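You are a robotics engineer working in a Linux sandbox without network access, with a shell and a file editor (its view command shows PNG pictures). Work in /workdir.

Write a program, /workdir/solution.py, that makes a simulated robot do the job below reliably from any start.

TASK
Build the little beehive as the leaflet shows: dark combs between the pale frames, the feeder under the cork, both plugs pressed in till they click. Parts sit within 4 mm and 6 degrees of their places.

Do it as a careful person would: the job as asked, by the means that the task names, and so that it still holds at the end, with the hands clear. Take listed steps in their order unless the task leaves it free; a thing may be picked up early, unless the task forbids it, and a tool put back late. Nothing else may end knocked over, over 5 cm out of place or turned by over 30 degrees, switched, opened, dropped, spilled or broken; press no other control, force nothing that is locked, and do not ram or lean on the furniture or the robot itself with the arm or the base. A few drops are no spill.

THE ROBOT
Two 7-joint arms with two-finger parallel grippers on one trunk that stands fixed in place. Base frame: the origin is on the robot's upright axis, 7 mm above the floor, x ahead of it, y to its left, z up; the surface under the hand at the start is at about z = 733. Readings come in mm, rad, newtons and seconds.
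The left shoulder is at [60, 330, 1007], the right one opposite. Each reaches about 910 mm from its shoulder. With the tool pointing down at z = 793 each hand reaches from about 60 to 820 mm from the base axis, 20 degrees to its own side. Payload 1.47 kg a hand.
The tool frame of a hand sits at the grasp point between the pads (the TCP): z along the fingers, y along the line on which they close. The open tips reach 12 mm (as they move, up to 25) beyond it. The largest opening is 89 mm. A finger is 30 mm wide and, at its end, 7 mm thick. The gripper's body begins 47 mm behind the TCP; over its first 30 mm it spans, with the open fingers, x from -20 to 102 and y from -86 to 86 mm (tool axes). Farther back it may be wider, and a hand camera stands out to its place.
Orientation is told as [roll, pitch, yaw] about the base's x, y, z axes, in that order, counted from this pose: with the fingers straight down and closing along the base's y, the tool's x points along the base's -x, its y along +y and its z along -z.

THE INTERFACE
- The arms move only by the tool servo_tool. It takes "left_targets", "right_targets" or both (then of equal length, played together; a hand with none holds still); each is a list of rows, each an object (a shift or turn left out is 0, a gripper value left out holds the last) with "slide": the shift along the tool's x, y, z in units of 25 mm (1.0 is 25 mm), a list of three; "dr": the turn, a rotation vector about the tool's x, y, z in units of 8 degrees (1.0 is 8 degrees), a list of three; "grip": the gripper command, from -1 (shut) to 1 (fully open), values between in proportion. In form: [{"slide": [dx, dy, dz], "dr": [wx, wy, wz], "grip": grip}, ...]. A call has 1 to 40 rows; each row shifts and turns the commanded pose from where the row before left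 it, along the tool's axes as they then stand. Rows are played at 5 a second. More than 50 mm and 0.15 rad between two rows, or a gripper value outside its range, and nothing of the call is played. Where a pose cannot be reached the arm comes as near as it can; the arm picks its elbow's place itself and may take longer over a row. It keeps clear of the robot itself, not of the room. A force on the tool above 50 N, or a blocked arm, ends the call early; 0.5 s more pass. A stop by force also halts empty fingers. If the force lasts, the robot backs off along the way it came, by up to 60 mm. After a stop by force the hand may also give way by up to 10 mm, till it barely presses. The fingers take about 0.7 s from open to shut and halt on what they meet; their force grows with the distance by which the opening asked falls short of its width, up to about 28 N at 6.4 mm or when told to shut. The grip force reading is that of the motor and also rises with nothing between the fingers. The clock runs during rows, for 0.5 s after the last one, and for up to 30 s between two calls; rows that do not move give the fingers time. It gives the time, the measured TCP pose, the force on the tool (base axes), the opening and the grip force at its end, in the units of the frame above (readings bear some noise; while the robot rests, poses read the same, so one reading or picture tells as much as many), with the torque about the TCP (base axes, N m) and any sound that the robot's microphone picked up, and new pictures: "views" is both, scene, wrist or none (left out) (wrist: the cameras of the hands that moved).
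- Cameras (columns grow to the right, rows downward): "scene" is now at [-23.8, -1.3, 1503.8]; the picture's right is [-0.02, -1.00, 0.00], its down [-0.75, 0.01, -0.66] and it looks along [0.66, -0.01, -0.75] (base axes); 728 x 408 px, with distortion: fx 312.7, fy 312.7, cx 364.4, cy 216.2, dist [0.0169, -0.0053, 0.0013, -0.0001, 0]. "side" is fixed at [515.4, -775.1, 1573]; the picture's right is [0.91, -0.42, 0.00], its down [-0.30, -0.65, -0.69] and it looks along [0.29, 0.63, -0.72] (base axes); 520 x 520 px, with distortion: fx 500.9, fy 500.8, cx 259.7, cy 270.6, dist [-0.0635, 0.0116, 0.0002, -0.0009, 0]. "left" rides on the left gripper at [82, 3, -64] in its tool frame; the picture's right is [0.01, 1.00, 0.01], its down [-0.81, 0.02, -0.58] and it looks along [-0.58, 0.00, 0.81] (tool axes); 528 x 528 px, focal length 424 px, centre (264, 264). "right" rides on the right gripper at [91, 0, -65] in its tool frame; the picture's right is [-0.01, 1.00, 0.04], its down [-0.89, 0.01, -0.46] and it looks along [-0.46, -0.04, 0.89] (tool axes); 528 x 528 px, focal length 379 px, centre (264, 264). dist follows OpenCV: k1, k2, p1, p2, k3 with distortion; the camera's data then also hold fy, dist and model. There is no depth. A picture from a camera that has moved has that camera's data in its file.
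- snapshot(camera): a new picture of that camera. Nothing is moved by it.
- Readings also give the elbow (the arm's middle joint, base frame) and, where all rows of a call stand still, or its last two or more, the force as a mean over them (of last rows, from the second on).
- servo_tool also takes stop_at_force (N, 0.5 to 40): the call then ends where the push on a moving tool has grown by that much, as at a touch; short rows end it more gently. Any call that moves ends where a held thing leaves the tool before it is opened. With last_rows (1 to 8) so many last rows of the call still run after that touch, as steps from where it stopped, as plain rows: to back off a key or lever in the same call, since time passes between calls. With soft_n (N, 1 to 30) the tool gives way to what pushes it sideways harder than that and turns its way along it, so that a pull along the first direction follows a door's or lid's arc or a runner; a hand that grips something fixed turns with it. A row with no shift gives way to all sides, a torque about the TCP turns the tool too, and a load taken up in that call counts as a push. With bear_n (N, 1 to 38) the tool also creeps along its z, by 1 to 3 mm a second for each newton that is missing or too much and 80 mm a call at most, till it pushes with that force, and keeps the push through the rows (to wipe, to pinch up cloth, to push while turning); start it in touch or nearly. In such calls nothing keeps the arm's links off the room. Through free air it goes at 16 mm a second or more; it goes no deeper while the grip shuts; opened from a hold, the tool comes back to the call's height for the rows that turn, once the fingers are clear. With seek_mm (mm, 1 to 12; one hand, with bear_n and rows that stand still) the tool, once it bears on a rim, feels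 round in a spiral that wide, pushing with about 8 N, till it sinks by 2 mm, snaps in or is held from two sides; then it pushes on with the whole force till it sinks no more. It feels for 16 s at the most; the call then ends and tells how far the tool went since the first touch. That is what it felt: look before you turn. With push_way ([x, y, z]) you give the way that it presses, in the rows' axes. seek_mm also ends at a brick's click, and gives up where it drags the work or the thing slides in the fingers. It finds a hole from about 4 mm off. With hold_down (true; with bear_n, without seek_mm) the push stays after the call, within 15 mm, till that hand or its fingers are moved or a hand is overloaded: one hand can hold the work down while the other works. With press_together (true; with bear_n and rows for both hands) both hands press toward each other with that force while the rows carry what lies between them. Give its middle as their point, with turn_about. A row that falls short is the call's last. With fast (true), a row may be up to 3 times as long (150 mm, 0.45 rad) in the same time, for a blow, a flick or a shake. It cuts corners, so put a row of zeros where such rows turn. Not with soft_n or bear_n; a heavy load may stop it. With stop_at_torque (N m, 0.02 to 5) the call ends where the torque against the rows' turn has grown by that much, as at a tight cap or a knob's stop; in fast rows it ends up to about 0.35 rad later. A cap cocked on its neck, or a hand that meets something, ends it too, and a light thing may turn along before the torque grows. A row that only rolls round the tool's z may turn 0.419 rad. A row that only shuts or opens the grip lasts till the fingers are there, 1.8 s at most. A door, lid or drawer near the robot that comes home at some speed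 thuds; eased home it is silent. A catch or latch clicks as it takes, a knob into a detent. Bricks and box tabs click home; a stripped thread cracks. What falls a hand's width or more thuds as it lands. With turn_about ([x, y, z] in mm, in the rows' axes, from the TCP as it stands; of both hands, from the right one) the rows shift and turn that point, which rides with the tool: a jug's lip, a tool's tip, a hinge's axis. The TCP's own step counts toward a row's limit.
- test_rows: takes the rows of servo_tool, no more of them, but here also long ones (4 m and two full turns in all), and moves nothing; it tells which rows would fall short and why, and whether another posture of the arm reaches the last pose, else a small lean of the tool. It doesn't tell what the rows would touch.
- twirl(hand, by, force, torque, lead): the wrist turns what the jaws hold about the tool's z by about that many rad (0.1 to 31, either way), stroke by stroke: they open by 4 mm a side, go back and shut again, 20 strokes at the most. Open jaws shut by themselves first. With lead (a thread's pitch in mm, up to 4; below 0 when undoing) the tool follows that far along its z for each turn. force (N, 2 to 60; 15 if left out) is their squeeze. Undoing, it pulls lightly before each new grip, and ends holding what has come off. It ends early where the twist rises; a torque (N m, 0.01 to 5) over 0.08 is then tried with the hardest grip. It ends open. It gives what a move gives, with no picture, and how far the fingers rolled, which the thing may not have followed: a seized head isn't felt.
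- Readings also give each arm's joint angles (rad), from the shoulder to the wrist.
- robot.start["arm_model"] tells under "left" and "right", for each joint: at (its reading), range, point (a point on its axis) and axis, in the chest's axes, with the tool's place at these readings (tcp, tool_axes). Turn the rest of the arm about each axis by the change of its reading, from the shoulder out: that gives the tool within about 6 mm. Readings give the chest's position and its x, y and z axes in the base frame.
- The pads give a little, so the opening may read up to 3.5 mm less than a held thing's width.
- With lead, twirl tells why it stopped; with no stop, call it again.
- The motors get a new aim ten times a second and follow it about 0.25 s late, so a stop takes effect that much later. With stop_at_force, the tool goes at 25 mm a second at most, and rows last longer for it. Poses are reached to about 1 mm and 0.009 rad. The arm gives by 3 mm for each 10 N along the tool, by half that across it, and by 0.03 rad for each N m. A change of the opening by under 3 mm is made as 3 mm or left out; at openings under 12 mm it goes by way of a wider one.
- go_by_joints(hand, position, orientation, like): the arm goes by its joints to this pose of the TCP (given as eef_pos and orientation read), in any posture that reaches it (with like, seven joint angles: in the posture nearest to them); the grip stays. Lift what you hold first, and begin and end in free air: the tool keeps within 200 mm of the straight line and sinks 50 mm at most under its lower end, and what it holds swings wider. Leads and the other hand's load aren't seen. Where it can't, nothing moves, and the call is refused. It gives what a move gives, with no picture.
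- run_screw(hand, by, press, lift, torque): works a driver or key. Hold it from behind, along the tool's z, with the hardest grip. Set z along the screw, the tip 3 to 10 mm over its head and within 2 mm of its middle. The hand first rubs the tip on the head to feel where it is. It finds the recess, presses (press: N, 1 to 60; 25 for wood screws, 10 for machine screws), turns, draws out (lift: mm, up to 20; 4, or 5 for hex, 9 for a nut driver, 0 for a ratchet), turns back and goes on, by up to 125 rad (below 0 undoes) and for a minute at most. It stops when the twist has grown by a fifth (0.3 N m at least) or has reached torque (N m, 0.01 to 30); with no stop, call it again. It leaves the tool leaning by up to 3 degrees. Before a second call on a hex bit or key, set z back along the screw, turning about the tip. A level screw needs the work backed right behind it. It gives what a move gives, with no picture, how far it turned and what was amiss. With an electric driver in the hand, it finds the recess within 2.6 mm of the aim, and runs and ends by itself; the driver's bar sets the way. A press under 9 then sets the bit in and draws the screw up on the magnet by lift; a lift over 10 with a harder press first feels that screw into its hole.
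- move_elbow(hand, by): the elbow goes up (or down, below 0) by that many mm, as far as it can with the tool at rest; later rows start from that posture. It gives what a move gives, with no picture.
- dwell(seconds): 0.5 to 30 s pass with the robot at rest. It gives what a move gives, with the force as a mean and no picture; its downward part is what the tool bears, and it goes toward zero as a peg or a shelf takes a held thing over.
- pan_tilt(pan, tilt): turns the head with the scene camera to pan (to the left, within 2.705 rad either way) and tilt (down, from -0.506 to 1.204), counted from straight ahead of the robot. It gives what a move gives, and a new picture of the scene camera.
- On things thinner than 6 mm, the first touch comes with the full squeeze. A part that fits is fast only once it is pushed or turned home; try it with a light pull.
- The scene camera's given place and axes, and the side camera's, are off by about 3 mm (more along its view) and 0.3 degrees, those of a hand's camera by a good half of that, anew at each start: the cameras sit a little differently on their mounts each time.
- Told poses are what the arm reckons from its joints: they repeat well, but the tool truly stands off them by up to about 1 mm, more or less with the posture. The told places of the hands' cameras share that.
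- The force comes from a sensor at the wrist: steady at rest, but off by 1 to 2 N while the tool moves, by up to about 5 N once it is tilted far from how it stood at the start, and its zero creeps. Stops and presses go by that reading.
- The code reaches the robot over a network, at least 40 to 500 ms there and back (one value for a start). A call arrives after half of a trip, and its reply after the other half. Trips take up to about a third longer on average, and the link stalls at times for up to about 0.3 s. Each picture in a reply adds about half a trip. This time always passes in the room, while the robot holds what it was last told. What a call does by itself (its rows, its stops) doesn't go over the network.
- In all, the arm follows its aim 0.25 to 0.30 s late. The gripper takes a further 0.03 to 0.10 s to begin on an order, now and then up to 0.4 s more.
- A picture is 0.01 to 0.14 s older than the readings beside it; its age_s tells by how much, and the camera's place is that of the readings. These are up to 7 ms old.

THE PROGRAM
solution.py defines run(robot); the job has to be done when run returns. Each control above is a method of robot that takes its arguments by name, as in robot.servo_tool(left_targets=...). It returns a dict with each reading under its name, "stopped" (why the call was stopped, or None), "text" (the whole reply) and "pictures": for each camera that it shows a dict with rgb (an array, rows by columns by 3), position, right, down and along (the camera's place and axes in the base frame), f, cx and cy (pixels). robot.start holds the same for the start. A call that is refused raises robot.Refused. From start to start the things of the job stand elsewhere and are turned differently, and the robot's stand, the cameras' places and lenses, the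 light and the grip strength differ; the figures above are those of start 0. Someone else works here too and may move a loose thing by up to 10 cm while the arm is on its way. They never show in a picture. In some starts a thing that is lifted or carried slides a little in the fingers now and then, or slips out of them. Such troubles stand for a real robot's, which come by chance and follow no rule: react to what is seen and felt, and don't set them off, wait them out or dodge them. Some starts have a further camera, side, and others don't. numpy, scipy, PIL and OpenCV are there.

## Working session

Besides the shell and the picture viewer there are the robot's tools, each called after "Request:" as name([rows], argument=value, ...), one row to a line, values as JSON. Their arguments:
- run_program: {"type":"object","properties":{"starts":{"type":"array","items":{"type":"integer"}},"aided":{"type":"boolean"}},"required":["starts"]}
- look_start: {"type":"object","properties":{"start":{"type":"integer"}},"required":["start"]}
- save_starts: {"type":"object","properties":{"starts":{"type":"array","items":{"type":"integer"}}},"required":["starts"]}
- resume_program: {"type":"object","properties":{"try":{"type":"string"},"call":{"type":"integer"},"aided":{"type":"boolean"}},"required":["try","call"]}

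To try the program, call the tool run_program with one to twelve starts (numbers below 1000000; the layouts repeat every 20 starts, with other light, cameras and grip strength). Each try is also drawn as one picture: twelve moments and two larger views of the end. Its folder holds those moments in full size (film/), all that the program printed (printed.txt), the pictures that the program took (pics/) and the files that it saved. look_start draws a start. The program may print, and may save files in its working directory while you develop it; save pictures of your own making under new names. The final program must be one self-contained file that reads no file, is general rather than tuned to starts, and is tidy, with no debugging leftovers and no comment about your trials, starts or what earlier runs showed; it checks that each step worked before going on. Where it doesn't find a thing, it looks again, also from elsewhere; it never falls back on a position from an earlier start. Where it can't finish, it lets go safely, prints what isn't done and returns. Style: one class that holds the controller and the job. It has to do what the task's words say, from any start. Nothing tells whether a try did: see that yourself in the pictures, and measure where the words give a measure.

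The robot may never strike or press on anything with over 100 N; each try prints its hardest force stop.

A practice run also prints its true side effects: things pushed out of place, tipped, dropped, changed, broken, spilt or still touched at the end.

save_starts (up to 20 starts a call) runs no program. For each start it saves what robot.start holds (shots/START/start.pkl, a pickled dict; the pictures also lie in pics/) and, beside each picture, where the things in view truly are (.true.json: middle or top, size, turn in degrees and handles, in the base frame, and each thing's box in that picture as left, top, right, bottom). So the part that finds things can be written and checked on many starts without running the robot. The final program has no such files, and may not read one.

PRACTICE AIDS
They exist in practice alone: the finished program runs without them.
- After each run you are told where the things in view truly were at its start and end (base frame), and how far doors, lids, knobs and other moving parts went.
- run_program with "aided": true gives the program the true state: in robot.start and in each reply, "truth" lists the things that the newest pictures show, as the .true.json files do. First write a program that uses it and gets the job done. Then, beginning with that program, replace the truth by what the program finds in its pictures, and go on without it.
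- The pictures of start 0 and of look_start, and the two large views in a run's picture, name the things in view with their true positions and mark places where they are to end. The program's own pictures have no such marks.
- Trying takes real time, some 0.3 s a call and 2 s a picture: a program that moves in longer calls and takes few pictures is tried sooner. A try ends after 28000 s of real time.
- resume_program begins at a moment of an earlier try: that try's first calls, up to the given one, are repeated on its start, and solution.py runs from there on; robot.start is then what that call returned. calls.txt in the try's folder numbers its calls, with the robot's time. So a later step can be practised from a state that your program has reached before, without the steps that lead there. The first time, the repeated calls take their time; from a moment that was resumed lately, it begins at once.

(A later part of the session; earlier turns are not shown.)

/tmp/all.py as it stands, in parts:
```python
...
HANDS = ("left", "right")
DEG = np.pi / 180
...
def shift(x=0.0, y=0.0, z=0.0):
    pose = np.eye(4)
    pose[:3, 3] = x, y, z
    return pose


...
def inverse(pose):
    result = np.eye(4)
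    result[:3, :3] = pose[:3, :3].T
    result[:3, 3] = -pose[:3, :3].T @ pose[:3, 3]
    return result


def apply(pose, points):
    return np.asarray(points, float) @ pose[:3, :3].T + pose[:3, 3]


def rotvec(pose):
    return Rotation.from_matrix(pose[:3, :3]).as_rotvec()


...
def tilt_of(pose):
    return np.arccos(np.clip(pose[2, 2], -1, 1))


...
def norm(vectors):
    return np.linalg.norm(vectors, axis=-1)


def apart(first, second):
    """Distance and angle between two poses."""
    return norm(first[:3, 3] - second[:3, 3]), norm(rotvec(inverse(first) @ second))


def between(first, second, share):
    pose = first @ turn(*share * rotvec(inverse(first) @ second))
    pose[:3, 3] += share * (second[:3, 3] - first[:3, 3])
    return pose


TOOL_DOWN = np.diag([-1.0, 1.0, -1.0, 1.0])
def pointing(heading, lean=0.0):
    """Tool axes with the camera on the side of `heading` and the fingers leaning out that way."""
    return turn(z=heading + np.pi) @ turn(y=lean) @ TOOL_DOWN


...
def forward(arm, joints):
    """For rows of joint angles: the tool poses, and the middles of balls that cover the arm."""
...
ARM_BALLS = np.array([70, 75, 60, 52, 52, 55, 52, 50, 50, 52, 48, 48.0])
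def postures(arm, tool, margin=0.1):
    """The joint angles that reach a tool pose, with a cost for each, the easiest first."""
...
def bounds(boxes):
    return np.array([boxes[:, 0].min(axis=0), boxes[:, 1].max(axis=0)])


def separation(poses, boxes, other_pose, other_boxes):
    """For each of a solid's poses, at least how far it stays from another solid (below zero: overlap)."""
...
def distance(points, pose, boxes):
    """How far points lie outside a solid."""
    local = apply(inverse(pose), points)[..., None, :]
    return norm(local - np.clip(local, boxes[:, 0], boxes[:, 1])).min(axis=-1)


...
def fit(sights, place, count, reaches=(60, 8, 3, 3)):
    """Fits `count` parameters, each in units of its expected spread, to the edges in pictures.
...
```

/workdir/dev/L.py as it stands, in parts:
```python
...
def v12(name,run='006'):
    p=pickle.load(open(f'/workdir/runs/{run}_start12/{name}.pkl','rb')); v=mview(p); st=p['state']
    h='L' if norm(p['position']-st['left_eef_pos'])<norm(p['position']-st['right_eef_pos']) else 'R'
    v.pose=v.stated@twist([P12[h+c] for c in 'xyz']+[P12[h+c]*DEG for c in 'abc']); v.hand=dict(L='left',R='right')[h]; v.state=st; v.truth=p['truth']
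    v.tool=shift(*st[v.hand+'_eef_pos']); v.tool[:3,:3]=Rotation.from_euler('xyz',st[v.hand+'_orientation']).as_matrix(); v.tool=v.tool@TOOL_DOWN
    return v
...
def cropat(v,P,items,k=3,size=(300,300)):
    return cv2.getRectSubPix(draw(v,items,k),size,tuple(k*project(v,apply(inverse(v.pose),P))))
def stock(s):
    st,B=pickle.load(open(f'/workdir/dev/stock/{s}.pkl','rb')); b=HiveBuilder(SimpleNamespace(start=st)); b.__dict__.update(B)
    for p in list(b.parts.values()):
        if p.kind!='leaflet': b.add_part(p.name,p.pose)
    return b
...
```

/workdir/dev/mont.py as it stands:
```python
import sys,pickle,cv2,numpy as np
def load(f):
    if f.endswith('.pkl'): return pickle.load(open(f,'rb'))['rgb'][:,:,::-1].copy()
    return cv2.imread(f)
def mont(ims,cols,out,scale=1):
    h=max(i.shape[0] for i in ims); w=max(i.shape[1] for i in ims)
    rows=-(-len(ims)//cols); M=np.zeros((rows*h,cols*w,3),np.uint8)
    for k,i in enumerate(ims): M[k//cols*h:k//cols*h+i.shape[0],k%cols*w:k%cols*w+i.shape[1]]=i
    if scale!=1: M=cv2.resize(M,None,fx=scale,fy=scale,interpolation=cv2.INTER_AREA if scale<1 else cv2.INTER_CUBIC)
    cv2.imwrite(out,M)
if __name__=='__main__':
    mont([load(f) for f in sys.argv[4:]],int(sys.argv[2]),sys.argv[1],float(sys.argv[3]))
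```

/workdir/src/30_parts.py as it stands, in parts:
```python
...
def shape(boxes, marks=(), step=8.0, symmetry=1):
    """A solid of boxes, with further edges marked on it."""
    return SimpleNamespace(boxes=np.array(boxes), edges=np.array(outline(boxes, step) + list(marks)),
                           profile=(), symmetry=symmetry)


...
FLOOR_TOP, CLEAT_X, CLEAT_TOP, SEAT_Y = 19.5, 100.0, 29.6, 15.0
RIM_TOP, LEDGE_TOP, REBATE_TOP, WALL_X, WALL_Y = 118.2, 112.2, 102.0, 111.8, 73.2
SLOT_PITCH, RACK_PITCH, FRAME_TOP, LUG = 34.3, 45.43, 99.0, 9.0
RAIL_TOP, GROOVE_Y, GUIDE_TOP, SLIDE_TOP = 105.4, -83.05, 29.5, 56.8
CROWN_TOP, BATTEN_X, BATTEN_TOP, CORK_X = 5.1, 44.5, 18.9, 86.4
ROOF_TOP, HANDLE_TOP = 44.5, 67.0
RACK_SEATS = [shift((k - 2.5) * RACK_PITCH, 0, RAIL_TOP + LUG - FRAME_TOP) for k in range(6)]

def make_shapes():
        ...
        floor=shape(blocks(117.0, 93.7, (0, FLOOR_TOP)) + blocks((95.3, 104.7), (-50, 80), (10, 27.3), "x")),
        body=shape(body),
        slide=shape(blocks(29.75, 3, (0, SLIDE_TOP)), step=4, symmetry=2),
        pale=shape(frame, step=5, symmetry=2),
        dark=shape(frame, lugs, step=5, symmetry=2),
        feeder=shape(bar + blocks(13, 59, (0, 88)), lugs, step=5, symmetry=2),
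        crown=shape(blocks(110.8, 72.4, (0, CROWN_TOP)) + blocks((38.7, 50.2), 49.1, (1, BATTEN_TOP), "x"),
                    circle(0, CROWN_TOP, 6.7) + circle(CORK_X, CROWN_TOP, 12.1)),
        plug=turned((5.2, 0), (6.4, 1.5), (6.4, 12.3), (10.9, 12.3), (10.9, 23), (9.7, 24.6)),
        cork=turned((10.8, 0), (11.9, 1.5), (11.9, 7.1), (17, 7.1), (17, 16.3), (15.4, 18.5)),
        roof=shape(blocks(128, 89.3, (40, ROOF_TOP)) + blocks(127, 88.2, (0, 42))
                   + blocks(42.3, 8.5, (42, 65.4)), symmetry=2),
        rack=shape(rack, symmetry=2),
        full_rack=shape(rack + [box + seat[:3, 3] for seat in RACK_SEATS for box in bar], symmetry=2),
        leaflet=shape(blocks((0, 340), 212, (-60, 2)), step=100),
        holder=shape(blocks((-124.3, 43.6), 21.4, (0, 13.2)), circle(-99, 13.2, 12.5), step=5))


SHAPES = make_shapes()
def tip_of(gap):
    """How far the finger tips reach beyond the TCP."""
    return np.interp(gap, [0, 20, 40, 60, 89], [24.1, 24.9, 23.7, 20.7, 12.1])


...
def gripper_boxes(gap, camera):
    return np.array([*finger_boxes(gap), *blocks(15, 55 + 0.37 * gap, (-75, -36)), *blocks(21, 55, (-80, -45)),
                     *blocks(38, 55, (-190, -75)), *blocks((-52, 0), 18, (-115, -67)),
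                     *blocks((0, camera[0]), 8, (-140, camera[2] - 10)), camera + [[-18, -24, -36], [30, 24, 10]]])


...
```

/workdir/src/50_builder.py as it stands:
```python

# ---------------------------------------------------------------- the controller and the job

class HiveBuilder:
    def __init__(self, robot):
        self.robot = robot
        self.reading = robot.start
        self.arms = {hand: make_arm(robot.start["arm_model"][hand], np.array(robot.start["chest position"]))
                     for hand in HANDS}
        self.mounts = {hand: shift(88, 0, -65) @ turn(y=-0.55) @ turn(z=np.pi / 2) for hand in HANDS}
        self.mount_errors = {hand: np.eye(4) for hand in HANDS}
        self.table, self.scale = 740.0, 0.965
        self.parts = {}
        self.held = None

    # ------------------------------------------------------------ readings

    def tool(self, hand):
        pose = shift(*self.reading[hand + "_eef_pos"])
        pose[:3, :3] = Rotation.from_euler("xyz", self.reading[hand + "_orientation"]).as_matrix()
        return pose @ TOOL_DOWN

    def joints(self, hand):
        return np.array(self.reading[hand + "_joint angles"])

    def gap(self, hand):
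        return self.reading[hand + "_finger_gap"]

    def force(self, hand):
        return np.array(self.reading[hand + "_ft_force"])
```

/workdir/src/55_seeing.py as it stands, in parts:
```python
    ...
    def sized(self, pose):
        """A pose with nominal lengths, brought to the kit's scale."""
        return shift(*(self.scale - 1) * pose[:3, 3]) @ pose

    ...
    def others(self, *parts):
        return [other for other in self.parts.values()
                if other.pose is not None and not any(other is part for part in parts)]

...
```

```bash
cd /workdir && cat > src/35_grips.py <<'E'

# ---------------------------------------------------------------- the leaflet's steps, and how to hold each part

def slot(number):
    return shift((number - 2.5) * SLOT_PITCH, 0, REBATE_TOP + LUG - FRAME_TOP)


# In the leaflet's order: each part with the part that takes it, and its place there.
STEPS = {
    "body": ("floor", shift(0, SEAT_Y, FLOOR_TOP)),
    "slide": ("body", shift(0, GROOVE_Y, 0)),
    "pale 1": ("body", slot(0)),
    "dark 1": ("body", slot(1)),
    "dark 2": ("body", slot(2)),
    "dark 3": ("body", slot(3)),
    "pale 2": ("body", slot(4)),
    "feeder": ("body", slot(5)),
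    "crown": ("body", shift(0, 0, LEDGE_TOP)),
    "plug": ("crown", shift(0, 0, CROWN_TOP - PLUG_STEM)),
    "cork": ("crown", shift(CORK_X, 0, CROWN_TOP - CORK_STEM)),
    "roof": ("body", shift(0, 0, RIM_TOP - ROOF_SKIRT)),
}
FRAMES = ("pale", "dark", "feeder")

# How far a part comes straight up to be free, and how far over its seat it meets the tight fit.
RISE = dict(floor=45, body=55, slide=60, crown=40, plug=50, cork=50, roof=50, **dict.fromkeys(FRAMES, 125))
ENTRY = dict(body=CLEAT_TOP - FLOOR_TOP, slide=GUIDE_TOP, crown=RIM_TOP - LEDGE_TOP, plug=PLUG_STEM, cork=CORK_STEM,
             roof=ROOF_SKIRT, **dict.fromkeys(FRAMES, RIM_TOP - REBATE_TOP))


def pinch(point, heading, lean, depth, width, play, cost=0.0):
    """A grip on what ends at `point` on top, the fingers reaching `depth` below it and opening by `play`."""
    tool = pointing(heading * DEG, lean * DEG)
    corner = 4 + 9 * np.cos(lean * DEG) + 11.5 * abs(np.sin(lean * DEG))
    tool = shift(*point) @ shift(z=corner - depth) @ tool @ shift(z=13 - tip_of(width))
    return SimpleNamespace(tool=tool, width=width, opening=width + play, cost=cost + (lean / 45) ** 2 + (lean < 0))


def grips_for(kind, s):
    """The ways to hold an upright part of a kit of scale s."""
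    leans = (0, 15, 25, 35, 45, 55, -12)
    if kind == "floor":
        return [pinch((side * CLEAT_X * s, SEAT_Y * s, CLEAT_TOP * s), heading, lean, 8.3 * s, 10 * s, 24)
                for side in (-1, 1) for heading in (-90, 90) for lean in leans]
    if kind == "body":
        walls = [((x, side * WALL_Y * s), heading, abs(x) / 12)
                 for side in (-1, 1) for heading in (0, 180) for x in (0, -25, 25)]
        walls += [((side * WALL_X * s, 0), heading, 2.5) for side in (-1, 1) for heading in (-90, 90)]
        return [pinch((*place, RIM_TOP * s), heading, lean, min(38, 52 - lean / 2), 12.2 * s, 22, cost)
                for place, heading, cost in walls for lean in leans]
    if kind == "slide":
        return [pinch((0, side * (16.5 - 2.2 * s), SLIDE_TOP * s), 90 * side, -12, 21 * s, 59.5 * s, 12, side / 2)
                for side in (-1, 1)]
    if kind in FRAMES:
        return [pinch((0, 0, FRAME_TOP * s), heading, lean, 7.8, 19 * s, 14, abs(lean) / 8)
                for heading in (-90, 90) for lean in (0, 6, 12, 20, 30)]
    if kind == "crown":
        return [pinch((side * BATTEN_X * s, y, BATTEN_TOP * s), heading, lean, 12 * s, 11.5 * s, 22, abs(y) / 15)
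                for side in (-1, 1) for y in (0, -30, 30) for heading in (-90, 90) for lean in leans]
    if kind == "roof":
        return [pinch((x, 0, HANDLE_TOP * s), heading, lean, 20 * s, 17.6 * s, 22, abs(x) / 8)
                for x in (0, -20, 20) for heading in (0, 180) for lean in leans]
    radius, top = SHAPES[kind].profile.max(axis=0) * s
    return [pinch((0, 0, top), heading, lean, top - ENTRY[kind] * s - 1.8, 2 * radius, 13, lean / 6)
            for heading in range(0, 360, 15) for lean in (0, 20, 35, 50)]

E
cat > src/60_moving.py <<'E'
    # ------------------------------------------------------------ keeping clear

    def room(self, poses, boxes, skip=()):
        """For each pose of a solid, how far it stays from the things on the table, up to 50 mm."""
        room = np.full(len(poses), 50.0)
        for other in self.others(*skip):
            near = separation(poses, bounds(boxes)[None], other.pose, bounds(other.form.boxes)[None]) < room
            if near.any():
                room[near] = np.minimum(room[near], separation(poses[near], boxes, other.pose, other.form.boxes))
        return room

    def clearance(self, hand, joints, gap, skip=(), load=None):
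        """For rows of joint angles, how far the arm, its gripper and its load stay from everything."""
        tools, balls = forward(self.arms[hand], joints)
        skip = (*skip, load.part) if load else skip
        fixed = np.array([[(170, -2000, 0), (2000, 2000, self.table)], [(-200, -230, 0), (125, 230, 1700)]])
        solids = [(other.pose, bounds(other.form.boxes)[None]) for other in self.others(*skip)] + [(np.eye(4), fixed)]
        rooms = [np.min(distance(balls, *solid) - ARM_BALLS, axis=1) for solid in solids]
        moving = [(tools, gripper_boxes(gap, self.mounts[hand][:3, 3]))]
        for poses, boxes in moving + ([(tools @ load.pose, load.part.form.boxes)] if load else []):
            rooms += [self.room(poses, boxes, skip), separation(poses, boxes, np.eye(4), fixed)]
        return np.min(rooms, axis=0)

    def routes(self, hand, goal):
        """Yields ways through joint space to a posture that keep clear, the shortest first."""
        arm, start = self.arms[hand], self.joints(hand)

        def raised(joints):
            tool = forward(arm, joints)[0][0]
            inward = (arm.shoulder - tool[:3, 3])[:2]
            found = [[], [joints - [0, 0.2, 0, 0, 0, 0.2, 0]]]
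            for back, up in ((0, 70), (20, 140), (60, 110), (120, 170), (60, 240)):
                options, costs = postures(arm, shift(*inward * back / norm(inward), up) @ tool)
                if len(options):
                    found.append([options[np.argmin(norm(options - joints) + 0.2 * costs)]])
            return found

        def keeps_clear(stops):
            path = np.vstack([np.linspace(a, b, 3 + int(np.abs(b - a).max() / 0.035)) for a, b in zip(stops, stops[1:])])
            places = forward(arm, path)[0][:, :3, 3]
            room = self.clearance(hand, path, self.gap(hand), load=self.held)
            needed = [min(room[end] - 2, 0.6 * room[end]) + 0.1 * norm(places - places[end]) for end in (0, -1)]
            return np.all(room >= np.minimum(np.min(needed, axis=0), 28))

        ways = []
        for first, last in itertools.product(raised(start), raised(goal)):
            middle = (([start] + first)[-1] + (last + [goal])[0]) / 2
            folded = np.r_[middle[0], 0.1, 0, 1.55, 0, 1.45, middle[6]]
            ways += [np.array([start, *first, *via, *last, goal]) for via in ([], [(middle + folded) / 2], [folded])]
        ways.sort(key=lambda stops: np.sum(norm(np.diff(stops, axis=0) * [1.5, 2, 1, 1, 0.7, 0.7, 0.3]) + 0.15))
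        return (stops[1:] for stops in ways if keeps_clear(stops))

    def stance(self, hand, tool, gap, rise, skip=(), margin=3.0):
        """The posture from which a hand can come straight down to a pose, with its cost; None if there is none."""
        low, costs = postures(self.arms[hand], tool)
        high, high_costs = postures(self.arms[hand], shift(z=rise) @ tool) if len(low) else ((), ())
        if not len(high):
            return None
        totals = (costs[:, None] + high_costs) / 2 + np.sum((low[:, None] - high)[..., ::2] ** 2, axis=2)
        i, j = np.unravel_index(totals.argmin(), totals.shape)
        room = self.clearance(hand, [low[i], high[j]], gap, skip).min()
        if room < margin:
            return None
        return SimpleNamespace(joints=high[j], cost=totals[i, j] + 3 / (1 + room - margin))

    # ------------------------------------------------------------ moving

    def command(self, control, **arguments):
        self.reading = control(**arguments)
        self.clicked |= "click" in self.reading["text"]
        if self.held and self.gap(self.held.hand) < 0.55 * self.held.width:
            lost, self.held = self.held.part, None
            raise RuntimeError(f"the {lost.name} slipped out of the fingers")
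        return self.reading["stopped"]

    def glide(self, hand, target, step=20.0, **options):
        """Moves the tool on a straight line, by `step` mm a row. Gives why it stopped early, if it did."""
        start = self.tool(hand)
        length, angle = apart(start, target)
        count = int(np.ceil(max(length / step, angle / min(0.1, 0.015 * step), 0.1)))
        poses = [between(start, target, share) for share in np.linspace(0, 1, count + 1)]
        changes = [inverse(here) @ there for here, there in zip(poses, poses[1:])]
        rows = [dict(slide=(change[:3, 3] / 25).tolist(), dr=(rotvec(change) / (8 * DEG)).tolist())
                for change in changes]
        for first in range(0, count, 40):
            stopped = self.command(self.robot.servo_tool, **{hand + "_targets": rows[first:first + 40]}, **options)
            if stopped:
                return stopped
        return None

    def reach(self, hand, target, step=20.0, **options):
        """Glides through free air and makes up for what the arm falls short."""
        for _ in range(3):
            if self.glide(hand, target, step, **options):
                raise RuntimeError("the hand met something on its way")
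            length, angle = apart(self.tool(hand), target)
            if length < 0.3 and angle < 0.0025:
                return
        if length > 3 or angle > 0.03:
            raise RuntimeError("the arm fell short of its aim")

    def set_gap(self, hand, gap):
        grip = float(np.clip(gap / 44.5 - 1, -1, 1))
        self.command(self.robot.servo_tool, **{hand + "_targets": [dict(grip=grip)] * 2})

    def travel(self, hand, goal):
        """Takes an arm to a posture, after parking the other one."""
        if self.busy not in (None, hand):
            self.park(self.busy)
        self.busy = hand
        for attempt in range(6):
            stops = next(itertools.islice(self.routes(hand, goal), attempt ** 2, None), ())
            try:
                for joints in stops:
                    tool = forward(self.arms[hand], joints)[0][0]
                    angles = Rotation.from_matrix((tool @ TOOL_DOWN)[:3, :3]).as_euler("xyz")
                    if self.command(self.robot.go_by_joints, hand=hand, position=tool[:3, 3].tolist(),
                                    orientation=angles.tolist(), like=joints.tolist()):
                        raise RuntimeError("the arm was stopped on its way")
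            except self.robot.Refused:
                continue
            if len(stops):
                return
        raise RuntimeError("the arm found no free way")

    def park(self, hand):
        side = 1 if hand == "left" else -1
        self.travel(hand, postures(self.arms[hand], shift(250, side * 600, 1100) @ pointing(side * 50 * DEG))[0][0])
        self.busy = None

E
cat > src/65_planning.py <<'E'
    # ------------------------------------------------------------ choosing grips and places

    def seat(self, part):
        base, place = STEPS[part.name]
        return self.parts[base].pose @ self.sized(place)

    def holds(self, part, pose, seating=False):
        """The hands and grips with which a part can be taken from a pose, or put there."""
        found = {}
        for index, grip in enumerate(grips_for(part.kind, self.scale)):
            for hand in HANDS:
                gap, margin = (grip.width, -1.5) if seating else (grip.opening, 1.0)
                stance = self.stance(hand, pose @ grip.tool, gap, RISE[part.kind], [part], margin)
                boxes = gripper_boxes(grip.opening, self.mounts[hand][:3, 3])
                if stance and separation(grip.tool, boxes, np.eye(4), part.form.boxes)[0] > 0:
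                    found[hand, index] = SimpleNamespace(hand=hand, grip=grip, joints=stance.joints,
                                                         cost=stance.cost + grip.cost)
        return found

E
python3 - <<'E'
s=open('/workdir/src/30_parts.py').read()
s=s.replace("ROOF_TOP, HANDLE_TOP = 44.5, 67.0\n","PLUG_STEM, CORK_STEM = 12.3, 7.1\nROOF_TOP, HANDLE_TOP, ROOF_SKIRT = 44.5, 67.0, 12.0\n").replace("(6.4, 12.3), (10.9, 12.3)","(6.4, PLUG_STEM), (10.9, PLUG_STEM)").replace("(11.9, 7.1), (17, 7.1)","(11.9, CORK_STEM), (17, CORK_STEM)")
open('/workdir/src/30_parts.py','w').write(s)
s=open('/workdir/src/50_builder.py').read()
s=s.replace("        self.held = None\n","        self.table_edge = None\n        self.held = None\n        self.busy = None\n        self.clicked = False\n")
open('/workdir/src/50_builder.py','w').write(s)
E
cd dev; cat > t.py <<'E'
from L import *
def d(h): 
    if not h: return '--'
    b=min(h.values(),key=lambda x:x.cost); return f"{b.hand[0]}{b.cost:.1f}/{180-tilt_of(b.grip.tool)/DEG:.0f}"
for s in range(20):
    B=stock(s); t0=time.time()
    print(s,*[f'{p.name.replace(" ","")}:{d(B.holds(p,p.pose))}' for p in B.others() if p.name in STEPS or p.name=='floor'],round(time.time()-t0,1))
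ims=[]
for n in ('grip0','grip1','grip3'):
    v=v12(n); h='left' if v.hand=='right' else 'right'; st=v.state
    T=shift(*st[h+'_eef_pos']); T[:3,:3]=Rotation.from_euler('xyz',st[h+'_orientation']).as_matrix(); T=T@TOOL_DOWN
    o=v12('rack0' if h=='right' else 'hold0'); f=shape(list(gripper_boxes(st[h+'_finger_gap'],(inverse(o.tool)@o.pose)[:3,3])),step=4)
    ims.append(cropat(v,apply(T,[0,0,-50]),[(f,T,[])],2,(520,460)))
mont(ims,3,'../v/a.png')
E
python3 t.py
```

```text
0 roof:l0.1/0 crown:l1.7/45 floor:r0.6/0 body:r1.5/45 dark1:r1.0/0 dark2:r1.1/0 dark3:r1.0/0 pale1:r1.3/0 pale2:r1.0/0 feeder:r1.0/0 slide:l0.7/12 plug:l0.2/0 cork:l0.3/0 2.1
1 roof:l0.1/0 crown:r1.1/25 floor:r0.9/25 body:r0.4/25 dark1:r0.6/0 dark2:r0.6/0 dark3:r0.6/0 pale1:r0.6/0 pale2:r0.6/0 feeder:r0.6/0 slide:l0.8/12 plug:l2.4/0 cork:l0.6/0 2.5
2 roof:l0.1/0 crown:l0.8/15 floor:l0.5/25 body:r0.5/25 dark1:r0.9/0 dark2:r0.9/0 dark3:r1.1/0 pale1:r0.9/0 pale2:r0.9/0 feeder:r0.9/0 slide:l0.7/12 plug:l0.2/0 cork:l7.1/35 2.0
3 roof:l0.6/25 crown:r0.8/25 floor:r0.9/25 body:r0.4/25 dark1:r0.9/0 dark2:r0.9/0 dark3:r0.9/0 pale1:r0.9/0 pale2:r0.9/0 feeder:r0.9/0 slide:l0.8/12 plug:l1.2/0 cork:l0.4/0 2.2
4 roof:l0.1/0 crown:l0.6/15 floor:l0.3/0 body:r1.0/35 dark1:r0.8/0 dark2:r0.7/0 dark3:r0.7/0 pale1:r0.7/0 pale2:r0.7/0 feeder:r0.7/0 slide:l0.7/12 plug:l0.2/0 cork:l0.3/0 2.3
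5 roof:l0.1/0 crown:r2.0/35 floor:r0.5/15 body:r1.1/45 dark1:r0.9/0 dark2:r0.9/0 dark3:r0.9/0 pale1:r0.9/0 pale2:r0.9/0 feeder:r0.9/0 slide:l0.7/12 plug:l0.4/0 cork:l0.3/0 2.5
6 roof:l0.1/0 crown:l0.5/0 floor:l0.3/0 body:r4.0/45 dark1:r0.8/0 dark2:r0.6/0 dark3:r0.6/0 pale1:r0.6/0 pale2:r0.6/0 feeder:r0.8/0 slide:l0.8/12 plug:l1.1/0 cork:l0.3/0 2.3
7 roof:l0.1/0 crown:l0.6/15 floor:r1.1/35 body:r3.3/35 dark1:r0.8/0 dark2:r0.8/0 dark3:r0.8/0 pale1:r0.8/0 pale2:r0.8/0 feeder:r0.8/0 slide:l0.8/12 plug:l0.2/0 cork:l0.3/0 2.4
8 roof:-- crown:r1.6/45 floor:r0.3/0 body:r3.4/35 dark1:r1.0/0 dark2:r1.1/0 dark3:r1.0/0 pale1:r1.6/6 pale2:r0.9/0 feeder:r1.0/0 slide:l0.7/12 plug:l0.3/0 cork:l0.4/0 2.1
9 roof:l0.2/15 crown:l0.8/25 floor:l0.5/15 body:r3.3/35 dark1:r0.7/0 dark2:r0.8/0 dark3:r0.7/0 pale1:r0.7/0 pale2:r0.7/0 feeder:r0.7/0 slide:l0.8/12 plug:l0.9/0 cork:l0.3/0 2.3
10 roof:l0.2/15 crown:r1.2/0 floor:l1.0/0 body:r0.2/15 dark1:r0.8/0 dark2:r0.8/0 dark3:r0.8/0 pale1:r0.8/0 pale2:r0.8/0 feeder:r0.8/0 slide:l0.8/12 plug:l0.8/0 cork:l4.2/20 2.8
11 roof:-- crown:r0.8/25 floor:r0.6/25 body:r0.2/15 dark1:r0.7/0 dark2:r0.7/0 dark3:r0.7/0 pale1:r0.7/0 pale2:r0.7/0 feeder:r0.7/0 slide:l0.8/12 plug:l0.2/0 cork:l0.3/0 2.3
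12 roof:l0.2/15 crown:l1.0/35 floor:l0.2/0 body:r0.6/25 dark1:r0.6/0 dark2:r0.6/0 dark3:r0.6/0 pale1:r0.6/0 pale2:r0.6/0 feeder:r0.6/0 slide:l0.8/12 plug:l0.7/0 cork:l0.4/0 2.4
13 roof:l0.2/15 crown:r0.6/15 floor:r0.4/0 body:r0.3/15 dark1:r0.6/0 dark2:r0.6/0 dark3:r0.6/0 pale1:r0.6/0 pale2:r0.6/0 feeder:r0.6/0 slide:l0.8/12 plug:l0.4/0 cork:l0.4/0 2.7
14 roof:l0.8/15 crown:l0.8/25 floor:l0.7/25 body:r1.6/45 dark1:r0.7/0 dark2:r0.6/0 dark3:r0.6/0 pale1:r0.6/0 pale2:r0.6/0 feeder:r0.6/0 slide:l0.7/12 plug:l0.2/0 cork:l0.3/0 2.3
15 roof:-- crown:r0.6/15 floor:r0.7/25 body:r0.5/25 dark1:r0.7/0 dark2:r0.7/0 dark3:r0.7/0 pale1:r0.7/0 pale2:r0.7/0 feeder:r0.7/0 slide:l1.2/12 plug:l0.5/0 cork:l0.4/0 2.4
16 roof:-- crown:r1.6/35 floor:r0.2/0 body:r0.7/35 dark1:r0.7/0 dark2:r0.7/0 dark3:r0.7/0 pale1:r0.7/0 pale2:r0.7/0 feeder:r0.7/0 slide:-- plug:l0.3/0 cork:l0.7/0 2.0
17 roof:-- crown:l1.9/35 floor:l0.2/0 body:r3.9/45 dark1:r1.0/0 dark2:r1.1/0 dark3:r1.8/6 pale1:r1.0/0 pale2:r1.2/0 feeder:r1.5/0 slide:l0.9/12 plug:l1.6/0 cork:l0.4/0 1.6
18 roof:l0.3/15 crown:l0.6/15 floor:l0.2/0 body:r3.7/45 dark1:r0.9/0 dark2:r0.9/0 dark3:r1.4/0 pale1:r0.9/0 pale2:r1.0/0 feeder:r1.1/0 slide:l0.8/12 plug:l1.1/0 cork:l0.3/0 1.9
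19 roof:l0.2/0 crown:r0.5/15 floor:l0.8/25 body:r0.5/25 dark1:r0.6/0 dark2:r0.6/0 dark3:r0.6/0 pale1:r0.6/0 pale2:r0.6/0 feeder:r0.6/0 slide:l0.7/12 plug:l0.3/0 cork:l0.3/0 2.6
```

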